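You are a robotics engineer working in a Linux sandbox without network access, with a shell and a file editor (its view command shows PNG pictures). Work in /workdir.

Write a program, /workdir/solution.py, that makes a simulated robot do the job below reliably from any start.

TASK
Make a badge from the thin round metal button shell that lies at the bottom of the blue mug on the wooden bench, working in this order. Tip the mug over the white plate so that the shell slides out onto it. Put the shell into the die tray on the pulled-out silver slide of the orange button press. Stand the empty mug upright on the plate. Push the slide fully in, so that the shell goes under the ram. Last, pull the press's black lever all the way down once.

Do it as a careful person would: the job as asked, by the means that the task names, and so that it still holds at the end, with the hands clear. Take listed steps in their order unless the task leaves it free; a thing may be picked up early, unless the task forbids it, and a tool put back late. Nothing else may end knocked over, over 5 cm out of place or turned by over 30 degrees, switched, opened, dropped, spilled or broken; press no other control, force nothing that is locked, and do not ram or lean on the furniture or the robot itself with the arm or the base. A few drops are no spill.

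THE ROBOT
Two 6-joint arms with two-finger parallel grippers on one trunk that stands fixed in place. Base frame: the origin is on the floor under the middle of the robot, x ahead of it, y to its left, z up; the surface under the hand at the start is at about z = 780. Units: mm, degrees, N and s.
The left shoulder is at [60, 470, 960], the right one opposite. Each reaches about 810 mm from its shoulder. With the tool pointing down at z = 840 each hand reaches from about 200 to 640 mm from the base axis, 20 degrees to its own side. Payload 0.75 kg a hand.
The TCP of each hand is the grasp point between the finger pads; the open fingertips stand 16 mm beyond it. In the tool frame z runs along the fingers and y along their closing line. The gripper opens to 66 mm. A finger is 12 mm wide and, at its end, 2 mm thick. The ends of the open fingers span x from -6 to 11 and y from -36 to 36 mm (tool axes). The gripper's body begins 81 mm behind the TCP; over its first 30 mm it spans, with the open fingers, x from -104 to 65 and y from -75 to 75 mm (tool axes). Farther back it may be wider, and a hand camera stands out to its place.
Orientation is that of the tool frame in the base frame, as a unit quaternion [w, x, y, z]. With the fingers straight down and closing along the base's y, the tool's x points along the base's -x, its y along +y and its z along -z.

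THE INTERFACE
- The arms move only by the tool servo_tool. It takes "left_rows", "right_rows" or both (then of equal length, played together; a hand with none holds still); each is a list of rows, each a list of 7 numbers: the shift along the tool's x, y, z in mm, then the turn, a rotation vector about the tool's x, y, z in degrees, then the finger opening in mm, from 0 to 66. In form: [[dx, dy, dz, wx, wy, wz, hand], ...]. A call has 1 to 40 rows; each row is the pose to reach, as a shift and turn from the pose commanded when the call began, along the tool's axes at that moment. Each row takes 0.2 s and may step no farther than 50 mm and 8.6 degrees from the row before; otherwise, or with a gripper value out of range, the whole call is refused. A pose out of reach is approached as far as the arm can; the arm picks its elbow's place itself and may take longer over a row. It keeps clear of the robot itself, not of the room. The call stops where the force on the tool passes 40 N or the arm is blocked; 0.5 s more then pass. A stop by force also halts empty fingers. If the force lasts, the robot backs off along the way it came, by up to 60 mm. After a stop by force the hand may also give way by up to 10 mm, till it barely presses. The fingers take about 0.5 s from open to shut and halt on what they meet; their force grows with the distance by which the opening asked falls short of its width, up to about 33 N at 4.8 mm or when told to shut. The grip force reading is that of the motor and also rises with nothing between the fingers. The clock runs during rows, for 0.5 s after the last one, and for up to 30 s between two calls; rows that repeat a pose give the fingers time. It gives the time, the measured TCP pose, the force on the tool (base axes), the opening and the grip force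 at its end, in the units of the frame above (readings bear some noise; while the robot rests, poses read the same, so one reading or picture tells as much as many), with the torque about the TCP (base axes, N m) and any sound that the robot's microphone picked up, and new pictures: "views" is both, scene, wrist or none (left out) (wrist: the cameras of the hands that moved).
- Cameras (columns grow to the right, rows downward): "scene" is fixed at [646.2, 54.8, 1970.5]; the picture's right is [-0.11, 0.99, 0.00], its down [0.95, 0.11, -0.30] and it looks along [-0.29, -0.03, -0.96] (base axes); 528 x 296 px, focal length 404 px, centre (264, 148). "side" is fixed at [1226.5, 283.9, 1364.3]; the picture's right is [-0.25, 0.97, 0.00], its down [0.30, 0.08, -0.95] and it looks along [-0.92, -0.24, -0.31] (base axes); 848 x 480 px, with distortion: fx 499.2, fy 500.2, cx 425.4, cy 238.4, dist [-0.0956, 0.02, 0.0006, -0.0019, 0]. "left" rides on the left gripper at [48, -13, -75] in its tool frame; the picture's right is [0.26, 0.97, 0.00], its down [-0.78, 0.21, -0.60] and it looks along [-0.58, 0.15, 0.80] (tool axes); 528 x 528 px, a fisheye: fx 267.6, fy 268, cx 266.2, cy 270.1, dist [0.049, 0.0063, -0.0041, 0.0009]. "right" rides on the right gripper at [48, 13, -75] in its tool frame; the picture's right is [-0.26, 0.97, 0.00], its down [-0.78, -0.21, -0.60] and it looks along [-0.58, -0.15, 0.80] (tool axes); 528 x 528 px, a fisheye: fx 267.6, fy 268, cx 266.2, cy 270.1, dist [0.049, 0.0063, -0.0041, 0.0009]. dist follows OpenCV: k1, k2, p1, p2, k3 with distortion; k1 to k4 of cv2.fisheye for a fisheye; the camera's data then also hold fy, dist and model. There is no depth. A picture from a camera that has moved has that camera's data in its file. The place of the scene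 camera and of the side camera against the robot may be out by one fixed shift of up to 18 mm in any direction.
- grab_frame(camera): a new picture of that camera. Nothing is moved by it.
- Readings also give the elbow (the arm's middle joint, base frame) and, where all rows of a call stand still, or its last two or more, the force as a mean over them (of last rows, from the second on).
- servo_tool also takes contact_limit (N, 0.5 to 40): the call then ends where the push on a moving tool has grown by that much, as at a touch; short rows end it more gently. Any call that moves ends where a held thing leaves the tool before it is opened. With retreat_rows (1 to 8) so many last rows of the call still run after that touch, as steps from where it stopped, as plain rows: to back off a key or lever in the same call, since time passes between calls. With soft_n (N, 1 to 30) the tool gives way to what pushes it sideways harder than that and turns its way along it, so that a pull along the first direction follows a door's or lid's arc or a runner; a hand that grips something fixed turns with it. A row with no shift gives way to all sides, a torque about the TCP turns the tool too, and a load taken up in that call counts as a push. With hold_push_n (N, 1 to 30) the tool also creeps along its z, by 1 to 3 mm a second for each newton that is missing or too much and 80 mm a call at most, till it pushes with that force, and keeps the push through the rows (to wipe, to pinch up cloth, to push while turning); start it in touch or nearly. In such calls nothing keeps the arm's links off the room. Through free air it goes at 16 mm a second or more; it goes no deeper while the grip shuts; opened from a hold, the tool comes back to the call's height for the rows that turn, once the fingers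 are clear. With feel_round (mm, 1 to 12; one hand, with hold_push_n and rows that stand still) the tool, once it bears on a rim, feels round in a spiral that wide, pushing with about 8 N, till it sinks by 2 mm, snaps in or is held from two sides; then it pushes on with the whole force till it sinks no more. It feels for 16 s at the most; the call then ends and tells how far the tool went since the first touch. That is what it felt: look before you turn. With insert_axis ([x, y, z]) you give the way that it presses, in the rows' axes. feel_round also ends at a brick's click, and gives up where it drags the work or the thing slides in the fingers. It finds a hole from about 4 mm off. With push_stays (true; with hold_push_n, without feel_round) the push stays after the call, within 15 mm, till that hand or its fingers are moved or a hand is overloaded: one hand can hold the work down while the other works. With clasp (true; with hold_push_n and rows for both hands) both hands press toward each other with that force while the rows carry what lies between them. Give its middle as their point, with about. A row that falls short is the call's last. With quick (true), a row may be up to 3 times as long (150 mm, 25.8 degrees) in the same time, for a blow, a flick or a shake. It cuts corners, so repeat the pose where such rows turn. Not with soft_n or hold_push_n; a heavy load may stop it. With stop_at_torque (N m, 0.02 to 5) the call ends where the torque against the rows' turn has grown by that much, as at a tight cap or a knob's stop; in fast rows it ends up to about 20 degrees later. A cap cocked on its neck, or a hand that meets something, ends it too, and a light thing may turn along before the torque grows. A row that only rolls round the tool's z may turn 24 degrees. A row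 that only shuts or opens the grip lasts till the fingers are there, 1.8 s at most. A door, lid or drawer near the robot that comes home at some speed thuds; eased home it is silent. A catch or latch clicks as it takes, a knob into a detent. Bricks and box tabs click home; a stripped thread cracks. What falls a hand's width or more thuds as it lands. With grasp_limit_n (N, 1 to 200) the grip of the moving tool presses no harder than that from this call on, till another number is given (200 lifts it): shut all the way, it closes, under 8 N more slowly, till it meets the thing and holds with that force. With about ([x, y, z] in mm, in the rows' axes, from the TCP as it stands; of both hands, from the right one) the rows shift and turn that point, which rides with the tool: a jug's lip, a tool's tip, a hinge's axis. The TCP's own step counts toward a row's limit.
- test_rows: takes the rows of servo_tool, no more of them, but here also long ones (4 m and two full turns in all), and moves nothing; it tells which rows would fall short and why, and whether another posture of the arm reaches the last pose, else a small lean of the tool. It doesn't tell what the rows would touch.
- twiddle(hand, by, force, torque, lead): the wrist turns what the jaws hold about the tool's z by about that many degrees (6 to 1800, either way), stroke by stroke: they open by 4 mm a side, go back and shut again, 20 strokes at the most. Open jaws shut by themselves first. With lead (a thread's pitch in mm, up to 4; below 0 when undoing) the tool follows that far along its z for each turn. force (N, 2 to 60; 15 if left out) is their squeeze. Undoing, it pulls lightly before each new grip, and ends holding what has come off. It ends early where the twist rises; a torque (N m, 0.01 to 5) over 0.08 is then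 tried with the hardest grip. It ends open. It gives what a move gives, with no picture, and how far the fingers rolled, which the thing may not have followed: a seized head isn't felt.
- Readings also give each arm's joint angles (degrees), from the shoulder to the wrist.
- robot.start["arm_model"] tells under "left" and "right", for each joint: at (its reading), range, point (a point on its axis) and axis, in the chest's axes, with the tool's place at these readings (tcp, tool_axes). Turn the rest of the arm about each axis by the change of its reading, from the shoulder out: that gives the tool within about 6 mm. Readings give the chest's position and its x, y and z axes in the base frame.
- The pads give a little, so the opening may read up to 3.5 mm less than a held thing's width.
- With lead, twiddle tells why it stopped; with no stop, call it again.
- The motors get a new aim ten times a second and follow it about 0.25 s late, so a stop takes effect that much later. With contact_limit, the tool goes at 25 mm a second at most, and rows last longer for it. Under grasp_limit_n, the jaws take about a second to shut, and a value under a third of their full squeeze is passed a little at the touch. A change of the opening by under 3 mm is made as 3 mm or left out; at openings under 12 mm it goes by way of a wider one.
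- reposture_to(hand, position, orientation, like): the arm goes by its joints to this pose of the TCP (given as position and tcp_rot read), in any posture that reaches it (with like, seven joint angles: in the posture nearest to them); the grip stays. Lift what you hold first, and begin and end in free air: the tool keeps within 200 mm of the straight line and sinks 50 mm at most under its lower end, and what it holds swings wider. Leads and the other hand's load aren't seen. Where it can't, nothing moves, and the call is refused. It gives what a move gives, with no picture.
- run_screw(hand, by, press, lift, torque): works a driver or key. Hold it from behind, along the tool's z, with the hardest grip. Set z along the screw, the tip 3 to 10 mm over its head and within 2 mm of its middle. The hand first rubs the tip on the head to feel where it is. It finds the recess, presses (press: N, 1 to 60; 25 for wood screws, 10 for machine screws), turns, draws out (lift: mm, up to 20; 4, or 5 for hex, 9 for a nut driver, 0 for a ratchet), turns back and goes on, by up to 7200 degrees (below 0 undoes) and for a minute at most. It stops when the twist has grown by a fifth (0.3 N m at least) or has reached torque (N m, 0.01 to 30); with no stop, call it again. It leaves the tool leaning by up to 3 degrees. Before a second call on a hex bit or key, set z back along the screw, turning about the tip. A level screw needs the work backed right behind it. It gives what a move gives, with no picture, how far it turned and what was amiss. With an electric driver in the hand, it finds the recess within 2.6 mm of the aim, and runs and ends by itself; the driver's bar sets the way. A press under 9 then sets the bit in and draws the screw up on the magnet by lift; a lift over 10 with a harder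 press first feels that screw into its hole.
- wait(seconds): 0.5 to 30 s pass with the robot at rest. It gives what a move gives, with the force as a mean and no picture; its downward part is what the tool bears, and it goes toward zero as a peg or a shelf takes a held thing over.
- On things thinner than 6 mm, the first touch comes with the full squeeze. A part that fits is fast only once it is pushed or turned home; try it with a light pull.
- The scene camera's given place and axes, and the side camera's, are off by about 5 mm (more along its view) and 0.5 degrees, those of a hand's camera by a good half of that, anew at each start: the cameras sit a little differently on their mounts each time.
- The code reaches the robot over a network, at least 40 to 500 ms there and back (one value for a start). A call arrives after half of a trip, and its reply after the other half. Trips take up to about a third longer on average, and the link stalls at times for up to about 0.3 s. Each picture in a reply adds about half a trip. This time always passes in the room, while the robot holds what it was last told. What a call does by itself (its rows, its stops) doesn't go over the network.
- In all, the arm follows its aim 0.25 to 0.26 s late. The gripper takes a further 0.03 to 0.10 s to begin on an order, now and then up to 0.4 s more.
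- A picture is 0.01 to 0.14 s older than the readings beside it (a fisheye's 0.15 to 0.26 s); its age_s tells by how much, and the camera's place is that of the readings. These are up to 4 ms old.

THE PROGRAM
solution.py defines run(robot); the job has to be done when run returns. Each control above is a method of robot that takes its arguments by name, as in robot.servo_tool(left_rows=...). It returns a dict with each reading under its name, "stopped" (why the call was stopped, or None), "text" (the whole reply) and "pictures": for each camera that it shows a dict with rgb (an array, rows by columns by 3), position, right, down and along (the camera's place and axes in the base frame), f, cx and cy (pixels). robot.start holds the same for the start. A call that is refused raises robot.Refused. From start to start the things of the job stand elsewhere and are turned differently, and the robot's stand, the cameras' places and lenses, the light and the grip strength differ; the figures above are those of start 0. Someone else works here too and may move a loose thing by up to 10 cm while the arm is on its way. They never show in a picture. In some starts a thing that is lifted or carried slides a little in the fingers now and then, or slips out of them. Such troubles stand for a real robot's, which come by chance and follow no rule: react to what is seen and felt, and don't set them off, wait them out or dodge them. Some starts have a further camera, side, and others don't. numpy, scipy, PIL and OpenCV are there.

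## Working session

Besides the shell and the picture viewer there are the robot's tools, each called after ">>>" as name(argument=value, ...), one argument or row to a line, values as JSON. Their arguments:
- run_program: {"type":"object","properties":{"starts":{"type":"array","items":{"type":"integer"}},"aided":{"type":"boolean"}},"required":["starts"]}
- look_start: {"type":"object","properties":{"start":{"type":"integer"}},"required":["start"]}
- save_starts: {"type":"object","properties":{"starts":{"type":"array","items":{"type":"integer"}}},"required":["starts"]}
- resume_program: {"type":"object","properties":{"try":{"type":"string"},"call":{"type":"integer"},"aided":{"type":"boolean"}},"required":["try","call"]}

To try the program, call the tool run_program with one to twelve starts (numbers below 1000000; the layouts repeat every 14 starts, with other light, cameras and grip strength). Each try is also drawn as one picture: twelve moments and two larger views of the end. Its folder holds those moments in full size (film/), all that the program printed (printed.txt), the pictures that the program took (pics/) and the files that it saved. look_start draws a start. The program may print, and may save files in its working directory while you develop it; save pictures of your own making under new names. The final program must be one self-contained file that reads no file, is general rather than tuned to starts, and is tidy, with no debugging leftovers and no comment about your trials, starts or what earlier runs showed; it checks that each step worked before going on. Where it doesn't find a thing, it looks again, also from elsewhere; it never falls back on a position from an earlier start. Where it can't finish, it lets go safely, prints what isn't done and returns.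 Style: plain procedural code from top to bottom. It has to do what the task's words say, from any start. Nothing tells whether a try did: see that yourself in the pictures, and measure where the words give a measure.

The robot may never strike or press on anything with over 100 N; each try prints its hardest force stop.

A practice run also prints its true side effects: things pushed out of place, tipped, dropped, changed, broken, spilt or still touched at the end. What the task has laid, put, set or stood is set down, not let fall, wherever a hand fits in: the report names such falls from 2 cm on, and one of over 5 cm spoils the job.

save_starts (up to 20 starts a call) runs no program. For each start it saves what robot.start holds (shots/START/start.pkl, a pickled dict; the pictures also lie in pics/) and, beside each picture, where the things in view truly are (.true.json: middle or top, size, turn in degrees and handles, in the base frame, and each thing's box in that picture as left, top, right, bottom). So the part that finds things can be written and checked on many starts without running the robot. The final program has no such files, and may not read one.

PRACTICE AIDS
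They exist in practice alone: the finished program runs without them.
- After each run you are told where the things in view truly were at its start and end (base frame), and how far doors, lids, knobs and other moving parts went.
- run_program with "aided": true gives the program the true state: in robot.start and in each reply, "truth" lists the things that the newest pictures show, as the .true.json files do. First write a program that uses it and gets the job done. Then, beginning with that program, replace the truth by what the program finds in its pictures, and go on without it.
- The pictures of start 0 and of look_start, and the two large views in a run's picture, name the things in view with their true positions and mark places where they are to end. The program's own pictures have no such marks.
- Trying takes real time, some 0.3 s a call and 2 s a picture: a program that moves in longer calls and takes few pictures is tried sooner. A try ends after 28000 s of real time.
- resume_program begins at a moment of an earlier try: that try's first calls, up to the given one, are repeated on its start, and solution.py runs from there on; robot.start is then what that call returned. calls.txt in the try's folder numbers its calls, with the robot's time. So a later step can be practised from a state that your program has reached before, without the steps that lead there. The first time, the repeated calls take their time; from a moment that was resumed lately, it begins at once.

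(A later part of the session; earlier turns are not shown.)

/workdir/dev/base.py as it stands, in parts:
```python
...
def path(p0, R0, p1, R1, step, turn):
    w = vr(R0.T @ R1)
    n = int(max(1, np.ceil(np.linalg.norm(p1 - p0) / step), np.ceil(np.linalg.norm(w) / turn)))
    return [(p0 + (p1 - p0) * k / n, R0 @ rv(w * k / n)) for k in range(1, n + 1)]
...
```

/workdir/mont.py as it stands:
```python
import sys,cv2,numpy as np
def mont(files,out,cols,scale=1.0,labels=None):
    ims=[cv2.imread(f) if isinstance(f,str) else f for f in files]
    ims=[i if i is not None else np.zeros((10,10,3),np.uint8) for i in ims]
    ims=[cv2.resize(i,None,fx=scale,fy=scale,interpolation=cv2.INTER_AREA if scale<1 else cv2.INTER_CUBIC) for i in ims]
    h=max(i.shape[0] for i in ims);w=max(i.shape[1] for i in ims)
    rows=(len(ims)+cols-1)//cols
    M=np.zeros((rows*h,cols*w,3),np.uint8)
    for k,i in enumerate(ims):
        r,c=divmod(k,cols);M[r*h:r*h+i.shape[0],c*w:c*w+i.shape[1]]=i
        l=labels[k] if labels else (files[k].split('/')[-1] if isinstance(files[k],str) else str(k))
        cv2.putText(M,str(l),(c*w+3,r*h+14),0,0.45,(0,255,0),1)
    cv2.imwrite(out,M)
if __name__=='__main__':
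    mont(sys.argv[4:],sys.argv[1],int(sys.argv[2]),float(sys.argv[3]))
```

>>> run_program(
  starts=[700000,700001,700002,700003,700004,700005,700007,700008,700010,700011,700012,700013],
)

```text
start 700000: the program ran to its end; ended at 203 s after 113 calls; force stops 1, the hardest at 40 N; side effects: none; picture: runs/026_start700000/film.png
truly, at the start (base frame, mm): mug middle [470.0, 248.0, 827.0], turned 90.0 degrees; dinner plate middle [422.0, 12.0, 792.0], turned -3.0 degrees; button shell middle [470.0, 230.0, 790.0], turned 90.0 degrees; button press die slide inside top [550.0, -250.0, 807.0], turned -90.0 degrees; button press die slide middle [541.0, -250.0, 808.0], slid to 100.0 (shut 0.0, open 100.0); button press lever middle [632.0, -250.0, 1065.0], turned to -0.0 degrees (shut 0.0, open 48.0)
truly, at the end (base frame, mm): mug middle [429.0, 29.0, 834.0], turned 57.0 degrees; dinner plate middle [422.0, 12.0, 792.0], turned -3.0 degrees; button shell middle [652.0, -249.0, 810.0], turned -156.0 degrees; button press die slide inside top [650.0, -250.0, 807.0], turned -90.0 degrees; button press die slide middle [641.0, -250.0, 808.0], slid to 0.0 (shut 0.0, open 100.0); button press lever middle [632.0, -250.0, 1065.0], turned to -0.0 degrees (shut 0.0, open 48.0); pencil middle [611.0, 214.0, 783.0], turned -52.0 degrees; button press ram middle [650.0, -250.0, 874.0], slid to 0.0 (shut 0.0, open 35.0); pencil middle [643.0, 214.0, 783.0], turned 89.0 degrees; cupboard key middle [630.0, 357.0, 782.0], turned 180.0 degrees; button press middle [625.0, -250.0, 875.0], turned -90.0 degrees; pencil middle [682.0, 214.0, 783.0], turned 95.0 degrees; pencil middle [713.0, 214.0, 783.0], turned 82.0 degrees; pocket calculator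 middle [660.0, 440.0, 785.0], turned -86.0 degrees; block eraser middle [620.0, -420.0, 785.0], turned 100.0 degrees
truly, parts that move: button press die slide slides from 0 (shut) to 100 (open) mm: 100 at the start, -0 to 100 on the way, 0 at the end; button press lever turns from 0 (shut) to 48 (open) degrees: -0 at the start, -0 to 43.9 on the way, -0 at the end; button press ram slides from 0 (shut) to 35 (open) mm: 0 at the start, 0 to 30.4 on the way, 0 at the end; label printer power button slides from 0 (shut) to 3 (open) mm: -0 at the start, -0 to -0 on the way, -0 at the end; electric pencil sharpener shavings drawer slides from 0 (shut) to 55 (open) mm: 0 at the start, 0 to 0 on the way, 0 at the end
The badge is pressed.

start 700001: the program ran to its end; ended at 212 s after 119 calls; force stops 1, the hardest at 40 N; side effects: none; picture: runs/026_start700001/film.png
truly, at the start (base frame, mm): mug middle [520.0, 248.0, 827.0], turned 90.0 degrees; dinner plate middle [480.0, 9.0, 792.0], turned 93.0 degrees; button shell middle [520.0, 230.0, 790.0], turned 90.0 degrees; button press die slide inside top [600.0, -250.0, 807.0], turned -90.0 degrees; button press die slide middle [591.0, -250.0, 808.0], slid to 100.0 (shut 0.0, open 100.0); button press lever middle [682.0, -250.0, 1065.0], turned to -0.0 degrees (shut 0.0, open 48.0)
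truly, at the end (base frame, mm): mug middle [480.0, 21.0, 834.0], turned 61.0 degrees; dinner plate middle [481.0, 9.0, 792.0], turned 93.0 degrees; button shell middle [702.0, -248.0, 810.0], turned -160.0 degrees; button press die slide inside top [700.0, -250.0, 807.0], turned -90.0 degrees; button press die slide middle [691.0, -250.0, 808.0], slid to 0.0 (shut 0.0, open 100.0); button press lever middle [682.0, -250.0, 1065.0], turned to -0.0 degrees (shut 0.0, open 48.0); pencil middle [661.0, 214.0, 783.0], turned -52.0 degrees; button press ram middle [700.0, -250.0, 874.0], slid to 0.0 (shut 0.0, open 35.0); pencil middle [693.0, 214.0, 783.0], turned 89.0 degrees; cupboard key middle [680.0, 357.0, 782.0], turned 180.0 degrees; button press middle [675.0, -250.0, 875.0], turned -90.0 degrees; pencil middle [732.0, 214.0, 783.0], turned 95.0 degrees; pencil middle [763.0, 214.0, 783.0], turned 82.0 degrees; pocket calculator middle [710.0, 440.0, 785.0], turned -86.0 degrees; block eraser middle [670.0, -420.0, 785.0], turned 100.0 degrees
truly, parts that move: button press die slide slides from 0 (shut) to 100 (open) mm: 100 at the start, -0 to 100 on the way, 0 at the end; button press lever turns from 0 (shut) to 48 (open) degrees: -0 at the start, -0 to 43.9 on the way, -0 at the end; button press ram slides from 0 (shut) to 35 (open) mm: 0 at the start, 0 to 30.5 on the way, 0 at the end; label printer power button slides from 0 (shut) to 3 (open) mm: -0 at the start, -0 to -0 on the way, -0 at the end; electric pencil sharpener shavings drawer slides from 0 (shut) to 55 (open) mm: 0 at the start, 0 to 0 on the way, 0 at the end
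The badge is pressed.

start 700002: the program ran to its end; ended at 256 s after 116 calls; force stops 1, the hardest at 40 N; side effects: none; picture: runs/026_start700002/film.png
truly, at the start (base frame, mm): mug middle [520.0, 198.0, 827.0], turned 90.0 degrees; dinner plate middle [459.0, -63.0, 792.0], turned -82.0 degrees; button shell middle [520.0, 180.0, 790.0], turned 90.0 degrees; button press die slide inside top [600.0, -300.0, 807.0], turned -90.0 degrees; button press die slide middle [591.0, -300.0, 808.0], slid to 100.0 (shut 0.0, open 100.0); button press lever middle [682.0, -300.0, 1065.0], turned to -0.0 degrees (shut 0.0, open 48.0)
truly, at the end (base frame, mm): mug middle [459.0, -51.0, 834.0], turned 72.0 degrees; dinner plate middle [459.0, -63.0, 792.0], turned -82.0 degrees; button shell middle [701.0, -298.0, 810.0], turned -93.0 degrees; button press die slide inside top [700.0, -300.0, 807.0], turned -90.0 degrees; button press die slide middle [691.0, -300.0, 808.0], slid to 0.0 (shut 0.0, open 100.0); button press lever middle [682.0, -300.0, 1065.0], turned to -0.0 degrees (shut 0.0, open 48.0); pencil middle [661.0, 164.0, 783.0], turned -52.0 degrees; button press ram middle [700.0, -300.0, 874.0], slid to 0.0 (shut 0.0, open 35.0); pencil middle [693.0, 164.0, 783.0], turned 89.0 degrees; button press middle [675.0, -300.0, 875.0], turned -90.0 degrees; cupboard key middle [680.0, 307.0, 782.0], turned 180.0 degrees; pencil middle [732.0, 164.0, 783.0], turned 95.0 degrees; pencil middle [763.0, 164.0, 783.0], turned 82.0 degrees; block eraser middle [670.0, -470.0, 785.0], turned 100.0 degrees
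truly, parts that move: button press die slide slides from 0 (shut) to 100 (open) mm: 100 at the start, -0 to 100 on the way, 0 at the end; button press lever turns from 0 (shut) to 48 (open) degrees: -0 at the start, -0 to 43.9 on the way, -0 at the end; button press ram slides from 0 (shut) to 35 (open) mm: 0 at the start, 0 to 30.5 on the way, 0 at the end; label printer power button slides from 0 (shut) to 3 (open) mm: -0 at the start, -0 to -0 on the way, -0 at the end; label printer print button slides from 0 (shut) to 3 (open) mm: -0 at the start, -0 to -0 on the way, -0 at the end; electric pencil sharpener shavings drawer slides from 0 (shut) to 55 (open) mm: 0 at the start, 0 to 0 on the way, 0 at the end
The badge is pressed.

start 700003: the program ran to its end; ended at 253 s after 121 calls; force stops 1, the hardest at 40 N; side effects: none; picture: runs/026_start700003/film.png
truly, at the start (base frame, mm): mug middle [520.0, 248.0, 827.0], turned 90.0 degrees; dinner plate middle [470.0, 3.0, 792.0], turned 77.0 degrees; button shell middle [520.0, 230.0, 790.0], turned 90.0 degrees; button press die slide inside top [600.0, -250.0, 807.0], turned -90.0 degrees; button press die slide middle [591.0, -250.0, 808.0], slid to 100.0 (shut 0.0, open 100.0); button press lever middle [682.0, -250.0, 1065.0], turned to -0.0 degrees (shut 0.0, open 48.0)
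truly, at the end (base frame, mm): mug middle [472.0, 15.0, 834.0], turned 63.0 degrees; dinner plate middle [470.0, 3.0, 792.0], turned 77.0 degrees; button shell middle [701.0, -249.0, 810.0], turned -64.0 degrees; button press die slide inside top [700.0, -250.0, 807.0], turned -90.0 degrees; button press die slide middle [691.0, -250.0, 808.0], slid to 0.0 (shut 0.0, open 100.0); button press lever middle [682.0, -250.0, 1065.0], turned to -0.0 degrees (shut 0.0, open 48.0); pencil middle [661.0, 214.0, 783.0], turned -52.0 degrees; button press ram middle [700.0, -250.0, 874.0], slid to 0.0 (shut 0.0, open 35.0); pencil middle [693.0, 214.0, 783.0], turned 89.0 degrees; button press middle [675.0, -250.0, 875.0], turned -90.0 degrees; cupboard key middle [680.0, 357.0, 782.0], turned 180.0 degrees; pencil middle [732.0, 214.0, 783.0], turned 95.0 degrees; pencil middle [763.0, 214.0, 783.0], turned 82.0 degrees; block eraser middle [670.0, -420.0, 785.0], turned 100.0 degrees; pocket calculator middle [710.0, 440.0, 785.0], turned -86.0 degrees
truly, parts that move: button press die slide slides from 0 (shut) to 100 (open) mm: 100 at the start, -0 to 100 on the way, 0 at the end; button press lever turns from 0 (shut) to 48 (open) degrees: -0 at the start, -0 to 43.9 on the way, -0 at the end; button press ram slides from 0 (shut) to 35 (open) mm: 0 at the start, 0 to 30.4 on the way, 0 at the end; label printer power button slides from 0 (shut) to 3 (open) mm: -0 at the start, -0 to -0 on the way, -0 at the end; electric pencil sharpener shavings drawer slides from 0 (shut) to 55 (open) mm: 0 at the start, 0 to 0 on the way, 0 at the end
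The badge is pressed.

start 700004: the program ran to its end; ended at 224 s after 119 calls; force stops 1, the hardest at 40 N; side effects: none; picture: runs/026_start700004/film.png
truly, at the start (base frame, mm): mug middle [520.0, 298.0, 827.0], turned 90.0 degrees; dinner plate middle [461.0, 37.0, 792.0], turned 177.0 degrees; button shell middle [520.0, 280.0, 790.0], turned 90.0 degrees; button press die slide inside top [600.0, -200.0, 807.0], turned -90.0 degrees; button press die slide middle [591.0, -200.0, 808.0], slid to 100.0 (shut 0.0, open 100.0); button press lever middle [682.0, -200.0, 1065.0], turned to -0.0 degrees (shut 0.0, open 48.0)
truly, at the end (base frame, mm): mug middle [462.0, 46.0, 834.0], turned 79.0 degrees; dinner plate middle [461.0, 37.0, 792.0], turned 177.0 degrees; button shell middle [701.0, -199.0, 810.0], turned -50.0 degrees; button press die slide inside top [700.0, -200.0, 807.0], turned -90.0 degrees; button press die slide middle [691.0, -200.0, 808.0], slid to 0.0 (shut 0.0, open 100.0); button press lever middle [682.0, -200.0, 1065.0], turned to -0.0 degrees (shut 0.0, open 48.0); button press ram middle [700.0, -200.0, 874.0], slid to 0.0 (shut 0.0, open 35.0); pencil middle [661.0, 264.0, 783.0], turned -52.0 degrees; button press middle [675.0, -200.0, 875.0], turned -90.0 degrees; pencil middle [693.0, 264.0, 783.0], turned 89.0 degrees; cupboard key middle [680.0, 407.0, 782.0], turned 180.0 degrees; pencil middle [732.0, 264.0, 783.0], turned 95.0 degrees; block eraser middle [670.0, -370.0, 785.0], turned 100.0 degrees; pencil middle [763.0, 264.0, 783.0], turned 82.0 degrees
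truly, parts that move: button press die slide slides from 0 (shut) to 100 (open) mm: 100 at the start, -0 to 100 on the way, 0 at the end; button press lever turns from 0 (shut) to 48 (open) degrees: -0 at the start, -0 to 43.9 on the way, -0 at the end; button press ram slides from 0 (shut) to 35 (open) mm: 0 at the start, 0 to 30.4 on the way, 0 at the end; label printer power button slides from 0 (shut) to 3 (open) mm: -0 at the start, -0 to -0 on the way, -0 at the end; electric pencil sharpener shavings drawer slides from 0 (shut) to 55 (open) mm: 0 at the start, 0 to 0 on the way, 0 at the end
The badge is pressed.

start 700005: the program ran to its end; ended at 216 s after 129 calls; force stops 1, the hardest at 40 N; side effects: none; picture: runs/026_start700005/film.png
truly, at the start (base frame, mm): mug middle [470.0, 248.0, 827.0], turned 90.0 degrees; dinner plate middle [430.0, -12.0, 792.0], turned -84.0 degrees; button shell middle [470.0, 230.0, 790.0], turned 90.0 degrees; button press die slide inside top [550.0, -250.0, 807.0], turned -90.0 degrees; button press die slide middle [541.0, -250.0, 808.0], slid to 100.0 (shut 0.0, open 100.0); button press lever middle [632.0, -250.0, 1065.0], turned to -0.0 degrees (shut 0.0, open 48.0)
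truly, at the end (base frame, mm): mug middle [442.0, -3.0, 834.0], turned 83.0 degrees; dinner plate middle [431.0, -12.0, 792.0], turned -84.0 degrees; button shell middle [650.0, -250.0, 810.0], turned -126.0 degrees; button press die slide inside top [650.0, -250.0, 807.0], turned -90.0 degrees; button press die slide middle [641.0, -250.0, 808.0], slid to 0.0 (shut 0.0, open 100.0); button press lever middle [632.0, -250.0, 1065.0], turned to -0.0 degrees (shut 0.0, open 48.0); pencil middle [611.0, 214.0, 783.0], turned -52.0 degrees; button press ram middle [650.0, -250.0, 874.0], slid to 0.0 (shut 0.0, open 35.0); pencil middle [643.0, 214.0, 783.0], turned 89.0 degrees; button press middle [625.0, -250.0, 875.0], turned -90.0 degrees; pencil middle [682.0, 214.0, 783.0], turned 95.0 degrees; cupboard key middle [630.0, 357.0, 782.0], turned 180.0 degrees; pencil middle [713.0, 214.0, 783.0], turned 82.0 degrees; block eraser middle [620.0, -420.0, 785.0], turned 100.0 degrees; pocket calculator middle [660.0, 440.0, 785.0], turned -86.0 degrees
truly, parts that move: button press die slide slides from 0 (shut) to 100 (open) mm: 100 at the start, -0 to 100 on the way, 0 at the end; button press lever turns from 0 (shut) to 48 (open) degrees: -0 at the start, -0 to 43.9 on the way, -0 at the end; button press ram slides from 0 (shut) to 35 (open) mm: 0 at the start, 0 to 30.5 on the way, 0 at the end; label printer power button slides from 0 (shut) to 3 (open) mm: -0 at the start, -0 to -0 on the way, -0 at the end; electric pencil sharpener shavings drawer slides from 0 (shut) to 55 (open) mm: 0 at the start, 0 to 0 on the way, 0 at the end
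The badge is pressed.

start 700007: the program ran to its end; ended at 218 s after 122 calls; force stops 1, the hardest at 40 N; side effects: none; picture: runs/026_start700007/film.png
truly, at the start (base frame, mm): mug middle [520.0, 298.0, 827.0], turned 90.0 degrees; dinner plate middle [506.0, 74.0, 792.0], turned -89.0 degrees; button shell middle [520.0, 280.0, 790.0], turned 90.0 degrees; button press die slide inside top [600.0, -200.0, 807.0], turned -90.0 degrees; button press die slide middle [591.0, -200.0, 808.0], slid to 100.0 (shut 0.0, open 100.0); button press lever middle [682.0, -200.0, 1065.0], turned to -0.0 degrees (shut 0.0, open 48.0)
truly, at the end (base frame, mm): mug middle [507.0, 87.0, 834.0], turned 71.0 degrees; dinner plate middle [506.0, 74.0, 792.0], turned -89.0 degrees; button shell middle [702.0, -198.0, 810.0], turned -177.0 degrees; button press die slide inside top [700.0, -200.0, 807.0], turned -90.0 degrees; button press die slide middle [691.0, -200.0, 808.0], slid to 0.0 (shut 0.0, open 100.0); button press lever middle [682.0, -200.0, 1065.0], turned to -0.0 degrees (shut 0.0, open 48.0); pencil middle [661.0, 264.0, 783.0], turned -52.0 degrees; button press ram middle [700.0, -200.0, 874.0], slid to 0.0 (shut 0.0, open 35.0); pencil middle [693.0, 264.0, 783.0], turned 89.0 degrees; cupboard key middle [680.0, 407.0, 782.0], turned 180.0 degrees; button press middle [675.0, -200.0, 875.0], turned -90.0 degrees; pencil middle [732.0, 264.0, 783.0], turned 95.0 degrees; pencil middle [763.0, 264.0, 783.0], turned 82.0 degrees; pocket calculator middle [710.0, 490.0, 785.0], turned -86.0 degrees; block eraser middle [670.0, -370.0, 785.0], turned 100.0 degrees
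truly, parts that move: button press die slide slides from 0 (shut) to 100 (open) mm: 100 at the start, -0 to 100 on the way, 0 at the end; button press lever turns from 0 (shut) to 48 (open) degrees: -0 at the start, -0 to 43.9 on the way, -0 at the end; button press ram slides from 0 (shut) to 35 (open) mm: 0 at the start, 0 to 30.4 on the way, 0 at the end; label printer power button slides from 0 (shut) to 3 (open) mm: -0 at the start, -0 to -0 on the way, -0 at the end; electric pencil sharpener shavings drawer slides from 0 (shut) to 55 (open) mm: 0 at the start, 0 to 0 on the way, 0 at the end
The badge is pressed.

start 700008: the program ran to its end; ended at 239 s after 119 calls; force stops 1, the hardest at 40 N; side effects: none; picture: runs/026_start700008/film.png
truly, at the start (base frame, mm): mug middle [470.0, 198.0, 827.0], turned 90.0 degrees; dinner plate middle [421.0, -66.0, 792.0], turned 172.0 degrees; button shell middle [470.0, 180.0, 790.0], turned 90.0 degrees; button press die slide inside top [550.0, -300.0, 807.0], turned -90.0 degrees; button press die slide middle [541.0, -300.0, 808.0], slid to 100.0 (shut 0.0, open 100.0); button press lever middle [632.0, -300.0, 1065.0], turned to -0.0 degrees (shut 0.0, open 48.0)
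truly, at the end (base frame, mm): mug middle [435.0, -49.0, 834.0], turned 90.0 degrees; dinner plate middle [421.0, -65.0, 792.0], turned 172.0 degrees; button shell middle [651.0, -299.0, 810.0], turned -137.0 degrees; button press die slide inside top [650.0, -300.0, 807.0], turned -90.0 degrees; button press die slide middle [641.0, -300.0, 808.0], slid to 0.0 (shut 0.0, open 100.0); button press lever middle [632.0, -300.0, 1065.0], turned to -0.0 degrees (shut 0.0, open 48.0); pencil middle [611.0, 164.0, 783.0], turned -52.0 degrees; button press ram middle [650.0, -300.0, 874.0], slid to 0.0 (shut 0.0, open 35.0); pencil middle [643.0, 164.0, 783.0], turned 89.0 degrees; button press middle [625.0, -300.0, 875.0], turned -90.0 degrees; cupboard key middle [630.0, 307.0, 782.0], turned 180.0 degrees; pencil middle [682.0, 164.0, 783.0], turned 95.0 degrees; pencil middle [713.0, 164.0, 783.0], turned 82.0 degrees; pocket calculator middle [660.0, 390.0, 785.0], turned -86.0 degrees; block eraser middle [620.0, -470.0, 785.0], turned 100.0 degrees
truly, parts that move: button press die slide slides from 0 (shut) to 100 (open) mm: 100 at the start, -0 to 100 on the way, 0 at the end; button press lever turns from 0 (shut) to 48 (open) degrees: -0 at the start, -0 to 43.9 on the way, -0 at the end; button press ram slides from 0 (shut) to 35 (open) mm: 0 at the start, 0 to 30.5 on the way, 0 at the end; label printer print button slides from 0 (shut) to 3 (open) mm: -0 at the start, -0 to -0 on the way, -0 at the end; label printer power button slides from 0 (shut) to 3 (open) mm: -0 at the start, -0 to -0 on the way, -0 at the end; electric pencil sharpener shavings drawer slides from 0 (shut) to 55 (open) mm: 0 at the start, 0 to 0 on the way, 0 at the end
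The badge is pressed.

start 700010: the program ran to its end; ended at 211 s after 116 calls; force stops 1, the hardest at 40 N; side effects: none; picture: runs/026_start700010/film.png
truly, at the start (base frame, mm): mug middle [570.0, 248.0, 827.0], turned 90.0 degrees; dinner plate middle [543.0, -7.0, 792.0], turned -97.0 degrees; button shell middle [570.0, 230.0, 790.0], turned 90.0 degrees; button press die slide inside top [650.0, -250.0, 807.0], turned -90.0 degrees; button press die slide middle [641.0, -250.0, 808.0], slid to 100.0 (shut 0.0, open 100.0); button press lever middle [732.0, -250.0, 1065.0], turned to -0.0 degrees (shut 0.0, open 48.0)
truly, at the end (base frame, mm): mug middle [548.0, -3.0, 834.0], turned 48.0 degrees; dinner plate middle [543.0, -7.0, 792.0], turned -97.0 degrees; button shell middle [753.0, -249.0, 810.0], turned -135.0 degrees; button press die slide inside top [750.0, -250.0, 807.0], turned -90.0 degrees; button press die slide middle [741.0, -250.0, 808.0], slid to 0.0 (shut 0.0, open 100.0); button press lever middle [732.0, -250.0, 1065.0], turned to -0.0 degrees (shut 0.0, open 48.0); pencil middle [711.0, 214.0, 783.0], turned -52.0 degrees; button press ram middle [750.0, -250.0, 874.0], slid to 0.0 (shut 0.0, open 35.0); pencil middle [743.0, 214.0, 783.0], turned 89.0 degrees; button press middle [725.0, -250.0, 875.0], turned -90.0 degrees; pencil middle [782.0, 214.0, 783.0], turned 95.0 degrees; cupboard key middle [730.0, 357.0, 782.0], turned 180.0 degrees; pencil middle [813.0, 214.0, 783.0], turned 82.0 degrees; pocket calculator middle [760.0, 440.0, 785.0], turned -86.0 degrees; block eraser middle [720.0, -420.0, 785.0], turned 100.0 degrees
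truly, parts that move: button press die slide slides from 0 (shut) to 100 (open) mm: 100 at the start, -0 to 100 on the way, 0 at the end; button press lever turns from 0 (shut) to 48 (open) degrees: -0 at the start, -0 to 43.9 on the way, -0 at the end; button press ram slides from 0 (shut) to 35 (open) mm: 0 at the start, 0 to 30.4 on the way, 0 at the end; label printer power button slides from 0 (shut) to 3 (open) mm: -0 at the start, -0 to -0 on the way, -0 at the end; electric pencil sharpener shavings drawer slides from 0 (shut) to 55 (open) mm: 0 at the start, 0 to 0 on the way, 0 at the end
The badge is pressed.

start 700011: the program ran to its end; ended at 226 s after 126 calls; force stops 1, the hardest at 40 N; side effects: none; picture: runs/026_start700011/film.png
truly, at the start (base frame, mm): mug middle [520.0, 248.0, 827.0], turned 90.0 degrees; dinner plate middle [482.0, 10.0, 792.0], turned 7.0 degrees; button shell middle [520.0, 230.0, 790.0], turned 90.0 degrees; button press die slide inside top [600.0, -250.0, 807.0], turned -90.0 degrees; button press die slide middle [591.0, -250.0, 808.0], slid to 100.0 (shut 0.0, open 100.0); button press lever middle [682.0, -250.0, 1065.0], turned to -0.0 degrees (shut 0.0, open 48.0)
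truly, at the end (base frame, mm): mug middle [480.0, 27.0, 834.0], turned 62.0 degrees; dinner plate middle [482.0, 10.0, 792.0], turned 7.0 degrees; button shell middle [702.0, -249.0, 810.0], turned -19.0 degrees; button press die slide inside top [700.0, -250.0, 807.0], turned -90.0 degrees; button press die slide middle [691.0, -250.0, 808.0], slid to 0.0 (shut 0.0, open 100.0); button press lever middle [682.0, -250.0, 1065.0], turned to -0.0 degrees (shut 0.0, open 48.0); pencil middle [661.0, 214.0, 783.0], turned -52.0 degrees; button press ram middle [700.0, -250.0, 874.0], slid to 0.0 (shut 0.0, open 35.0); pencil middle [693.0, 214.0, 783.0], turned 89.0 degrees; button press middle [675.0, -250.0, 875.0], turned -90.0 degrees; cupboard key middle [680.0, 357.0, 782.0], turned 180.0 degrees; pencil middle [732.0, 214.0, 783.0], turned 95.0 degrees; pencil middle [763.0, 214.0, 783.0], turned 82.0 degrees; pocket calculator middle [710.0, 440.0, 785.0], turned -86.0 degrees; block eraser middle [670.0, -420.0, 785.0], turned 100.0 degrees
truly, parts that move: button press die slide slides from 0 (shut) to 100 (open) mm: 100 at the start, -0 to 100 on the way, 0 at the end; button press lever turns from 0 (shut) to 48 (open) degrees: -0 at the start, -0 to 43.9 on the way, -0 at the end; button press ram slides from 0 (shut) to 35 (open) mm: 0 at the start, 0 to 30.4 on the way, 0 at the end; label printer power button slides from 0 (shut) to 3 (open) mm: -0 at the start, -0 to -0 on the way, -0 at the end; electric pencil sharpener shavings drawer slides from 0 (shut) to 55 (open) mm: 0 at the start, 0 to 0 on the way, 0 at the end
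The badge is pressed.

start 700012: the program ran to its end; ended at 221 s after 119 calls; force stops 1, the hardest at 40 N; side effects: none; picture: runs/026_start700012/film.png
truly, at the start (base frame, mm): mug middle [570.0, 248.0, 827.0], turned 90.0 degrees; dinner plate middle [532.0, 34.0, 792.0], turned 175.0 degrees; button shell middle [570.0, 230.0, 790.0], turned 90.0 degrees; button press die slide inside top [650.0, -250.0, 807.0], turned -90.0 degrees; button press die slide middle [641.0, -250.0, 808.0], slid to 100.0 (shut 0.0, open 100.0); button press lever middle [732.0, -250.0, 1065.0], turned to -0.0 degrees (shut 0.0, open 48.0)
truly, at the end (base frame, mm): mug middle [540.0, 45.0, 834.0], turned 94.0 degrees; dinner plate middle [532.0, 34.0, 792.0], turned 175.0 degrees; button shell middle [752.0, -249.0, 810.0], turned -177.0 degrees; button press die slide inside top [750.0, -250.0, 807.0], turned -90.0 degrees; button press die slide middle [741.0, -250.0, 808.0], slid to 0.0 (shut 0.0, open 100.0); button press lever middle [732.0, -250.0, 1065.0], turned to -0.0 degrees (shut 0.0, open 48.0); pencil middle [711.0, 214.0, 783.0], turned -52.0 degrees; button press ram middle [750.0, -250.0, 874.0], slid to 0.0 (shut 0.0, open 35.0); pencil middle [743.0, 214.0, 783.0], turned 89.0 degrees; button press middle [725.0, -250.0, 875.0], turned -90.0 degrees; cupboard key middle [730.0, 357.0, 782.0], turned 180.0 degrees; pencil middle [782.0, 214.0, 783.0], turned 95.0 degrees; pencil middle [813.0, 214.0, 783.0], turned 82.0 degrees; pocket calculator middle [760.0, 440.0, 785.0], turned -86.0 degrees; block eraser middle [720.0, -420.0, 785.0], turned 100.0 degrees
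truly, parts that move: button press die slide slides from 0 (shut) to 100 (open) mm: 100 at the start, -0 to 100 on the way, 0 at the end; button press lever turns from 0 (shut) to 48 (open) degrees: -0 at the start, -0 to 43.9 on the way, -0 at the end; button press ram slides from 0 (shut) to 35 (open) mm: 0 at the start, 0 to 30.4 on the way, 0 at the end; label printer power button slides from 0 (shut) to 3 (open) mm: -0 at the start, -0 to -0 on the way, -0 at the end; electric pencil sharpener shavings drawer slides from 0 (shut) to 55 (open) mm: 0 at the start, 0 to 0 on the way, 0 at the end
The badge is pressed.

start 700013: the program ran to its end; ended at 247 s after 117 calls; force stops 1, the hardest at 40 N; side effects: none; picture: runs/026_start700013/film.png
truly, at the start (base frame, mm): mug middle [470.0, 298.0, 827.0], turned 90.0 degrees; dinner plate middle [445.0, 57.0, 792.0], turned 5.0 degrees; button shell middle [470.0, 280.0, 790.0], turned 90.0 degrees; button press die slide inside top [550.0, -200.0, 807.0], turned -90.0 degrees; button press die slide middle [541.0, -200.0, 808.0], slid to 100.0 (shut 0.0, open 100.0); button press lever middle [632.0, -200.0, 1065.0], turned to -0.0 degrees (shut 0.0, open 48.0)
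truly, at the end (base frame, mm): mug middle [445.0, 68.0, 834.0], turned 69.0 degrees; dinner plate middle [445.0, 57.0, 792.0], turned 5.0 degrees; button shell middle [652.0, -197.0, 810.0], turned -108.0 degrees; button press die slide inside top [650.0, -200.0, 807.0], turned -90.0 degrees; button press die slide middle [641.0, -200.0, 808.0], slid to 0.0 (shut 0.0, open 100.0); button press lever middle [632.0, -200.0, 1065.0], turned to -0.0 degrees (shut 0.0, open 48.0); pencil middle [611.0, 264.0, 783.0], turned -52.0 degrees; pencil middle [643.0, 264.0, 783.0], turned 89.0 degrees; button press ram middle [650.0, -200.0, 874.0], slid to 0.0 (shut 0.0, open 35.0); cupboard key middle [630.0, 407.0, 782.0], turned 180.0 degrees; pencil middle [682.0, 264.0, 783.0], turned 95.0 degrees; button press middle [625.0, -200.0, 875.0], turned -90.0 degrees; pencil middle [713.0, 264.0, 783.0], turned 82.0 degrees; pocket calculator middle [660.0, 490.0, 785.0], turned -86.0 degrees; block eraser middle [620.0, -370.0, 785.0], turned 100.0 degrees
truly, parts that move: button press die slide slides from 0 (shut) to 100 (open) mm: 100 at the start, -0 to 100 on the way, 0 at the end; button press lever turns from 0 (shut) to 48 (open) degrees: -0 at the start, -0 to 43.9 on the way, -0 at the end; button press ram slides from 0 (shut) to 35 (open) mm: 0 at the start, 0 to 30.5 on the way, 0 at the end; label printer power button slides from 0 (shut) to 3 (open) mm: -0 at the start, -0 to -0 on the way, -0 at the end; electric pencil sharpener shavings drawer slides from 0 (shut) to 55 (open) mm: 0 at the start, 0 to 0 on the way, 0 at the end
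The badge is pressed.
```

```bash
cd /workdir && head -5 runs/026_start700005/calls.txt | cut -c1-200; grep -i -h "stop" runs/026_start700005/calls.txt | cut -c1-250; ls runs/026_start700005/pics | tr '\n' ' '; ls runs/026_start700005/film; cmp solution.py runs/026_start700005/solution.py && echo same
```

```text
1 7.8 s servo_tool
2 8.6 s servo_tool
3 9.5 s grab_frame
4 12.3 s servo_tool
5 13.1 s servo_tool
000_left.json 000_left.png 000_right.json 000_right.png 000_scene.json 000_scene.png 000_side.json 000_side.png 003_right.json 003_right.png 004_scene.json 004_scene.png 006_right.json 006_right.png 009_left.json 009_left.png 014_left.json 014_left.png 017_left.json 017_left.png 028_left.json 028_left.png 029_scene.json 029_scene.png 030_scene.json 030_scene.png 034_left.json 034_left.png 035_scene.json 035_scene.png 040_left.json 040_left.png 049_left.json 049_left.png 053_left.json 053_left.png 059_right.json 059_right.png 062_right.json 062_right.png 068_right.json 068_right.png 078_scene.json 078_scene.png 081_right.json 081_right.png 088_right.json 088_right.png 099_right.json 099_right.png 101_scene.json 101_scene.png 104_left.json 104_left.png 105_scene.json 105_scene.png 117_left.json 117_left.png 122_scene.json 122_scene.png 124_right.json 124_right.png 140_right.json 140_right.png 00_0s.png
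01_16s.png
02_35s.png
03_46s.png
04_66s.png
05_85s.png
06_104s.png
07_116s.png
08_131s.png
09_159s.png
10_189s.png
11_216s.png
same
```

```bash
cd /workdir && python - <<'E'
import glob,cv2,numpy as np,os
from mont import mont
ims=[];labs=[]
for d in sorted(glob.glob('runs/026_*')):
    R=sorted(glob.glob(d+'/pics/*_right.png'))
    n={k:len(glob.glob(d+f'/pics/*_{k}.png')) for k in ('left','right','scene')}
    print(d[-6:],n)
    ims.append(cv2.imread(R[3])); labs.append(d[-6:]+' '+os.path.basename(R[3])[:3])
mont(ims,'/workdir/m.png',4,0.6,labs)
E
```

```text
700000 {'left': 11, 'right': 11, 'scene': 9}
700001 {'left': 11, 'right': 11, 'scene': 9}
700002 {'left': 11, 'right': 11, 'scene': 9}
700003 {'left': 11, 'right': 11, 'scene': 9}
700004 {'left': 11, 'right': 11, 'scene': 9}
700005 {'left': 11, 'right': 11, 'scene': 9}
700007 {'left': 11, 'right': 11, 'scene': 9}
700008 {'left': 11, 'right': 11, 'scene': 9}
700010 {'left': 11, 'right': 11, 'scene': 9}
700011 {'left': 11, 'right': 11, 'scene': 9}
700012 {'left': 11, 'right': 11, 'scene': 9}
700013 {'left': 11, 'right': 11, 'scene': 9}
```

View /workdir/m.png

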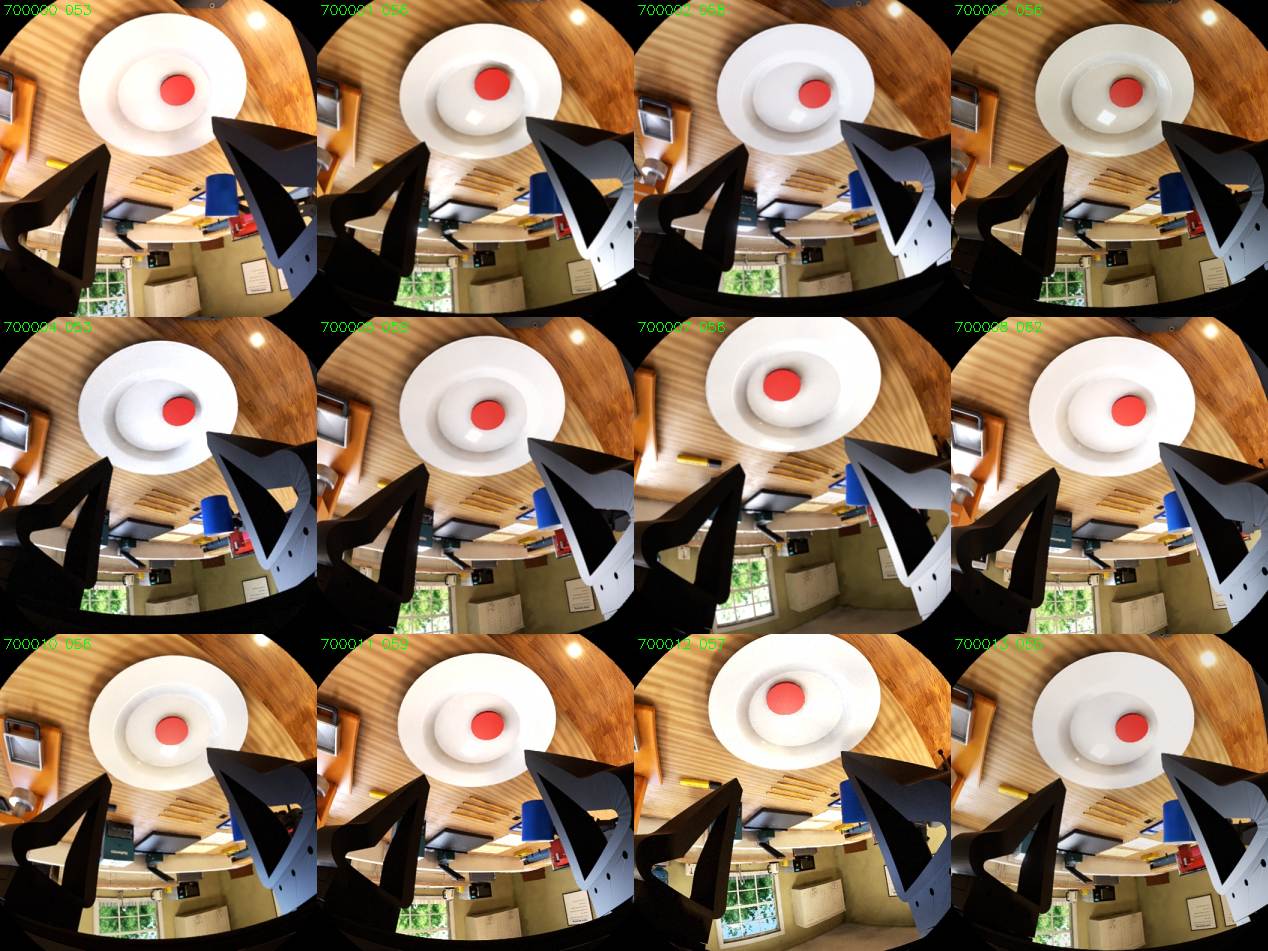

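View /workdir/runs/026_start700008/film.png

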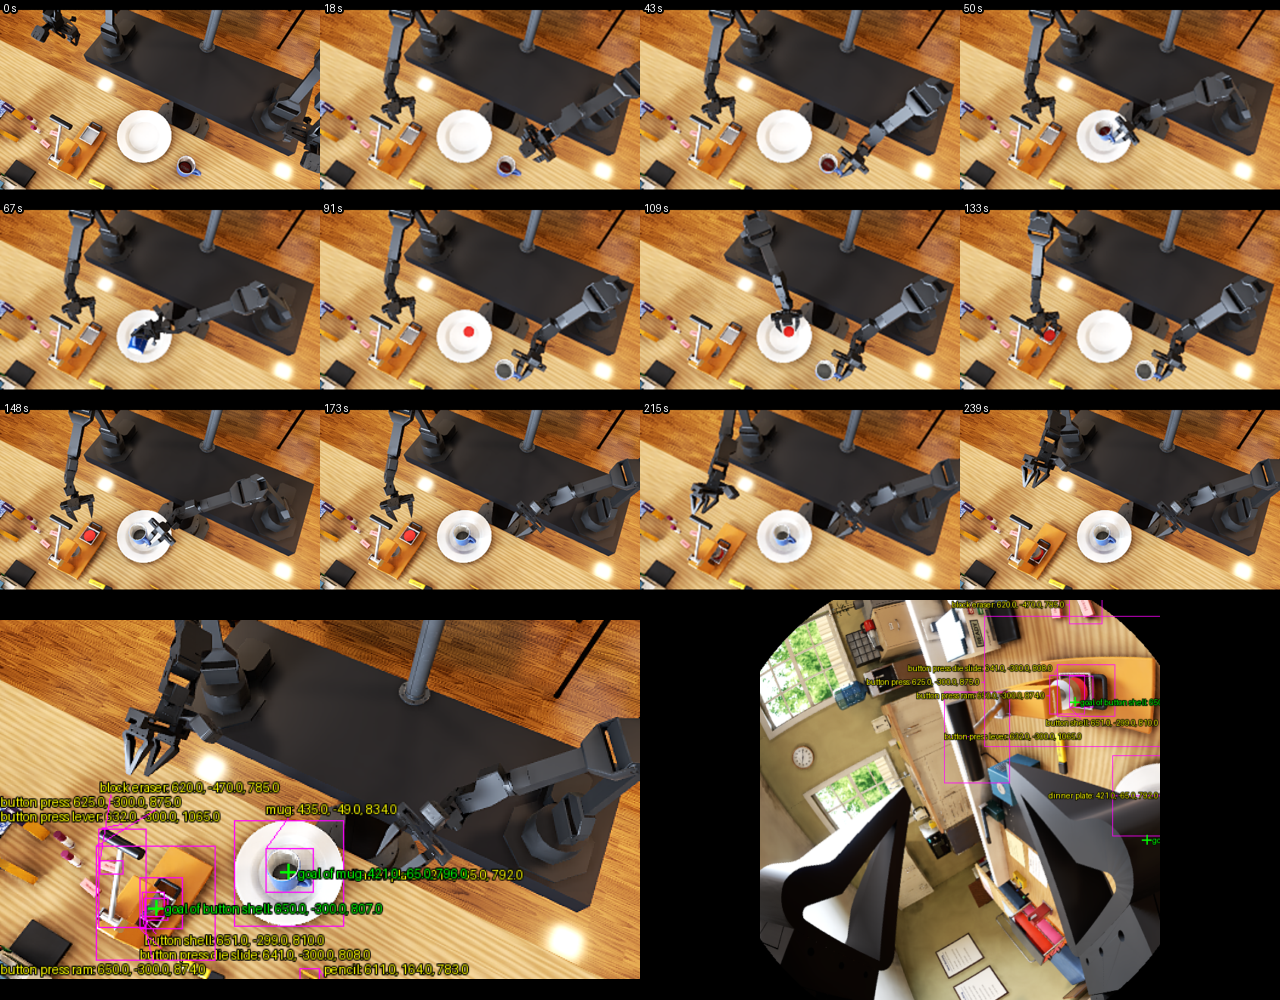

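```bash
cd /workdir && cmp solution.py runs/026_start700013/solution.py && echo "final = tried"; grep -n -i "open(\|truth\|pickle\|debug" solution.py; grep -n "^#" solution.py | cut -c1-130
```

```text
final = tried
20:# ---------------------------------------------------------------- poses
81:# ---------------------------------------------------------------- cameras
133:# ---------------------------------------------------------------- outlines
134:# An outline is (points, tangents, planes): at each point its colour plane falls toward the outside.
185:# ---------------------------------------------------------------- the things' shapes, as seen from an eye
186:# Mug: origin under its foot, x toward the handle. Plate: origin under its middle. Shell: origin in its middle.
187:# Press: origin on the floor of the pulled-out die tray, x the way the slide goes in.
259:# ---------------------------------------------------------------- fitting outlines to pictures
383:# ---------------------------------------------------------------- moving the arms
384:# Each joint stands off its motor's reading by an offset, which is learned from the hand's pictures.
385:# Each motor trails its command by a lead that depends on the way it turns, which is learned from
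386:# the readings. An arm's 'q' and 'pose' have the offsets in them; its 'motors' and 'command' don't.
617:# ---------------------------------------------------------------- finding things
715:# ---------------------------------------------------------------- the mug, in the left hand
716:# One finger goes through the handle's loop, at a slant that keeps its knuckle off the mug's wall,
717:# and the grip pinches the loop's outer bar. Rolling the hand then tips the mug.
893:# ---------------------------------------------------------------- the shell, in the right hand
1035:# ---------------------------------------------------------------- the press, with the right hand
1130:# ---------------------------------------------------------------- the job
```

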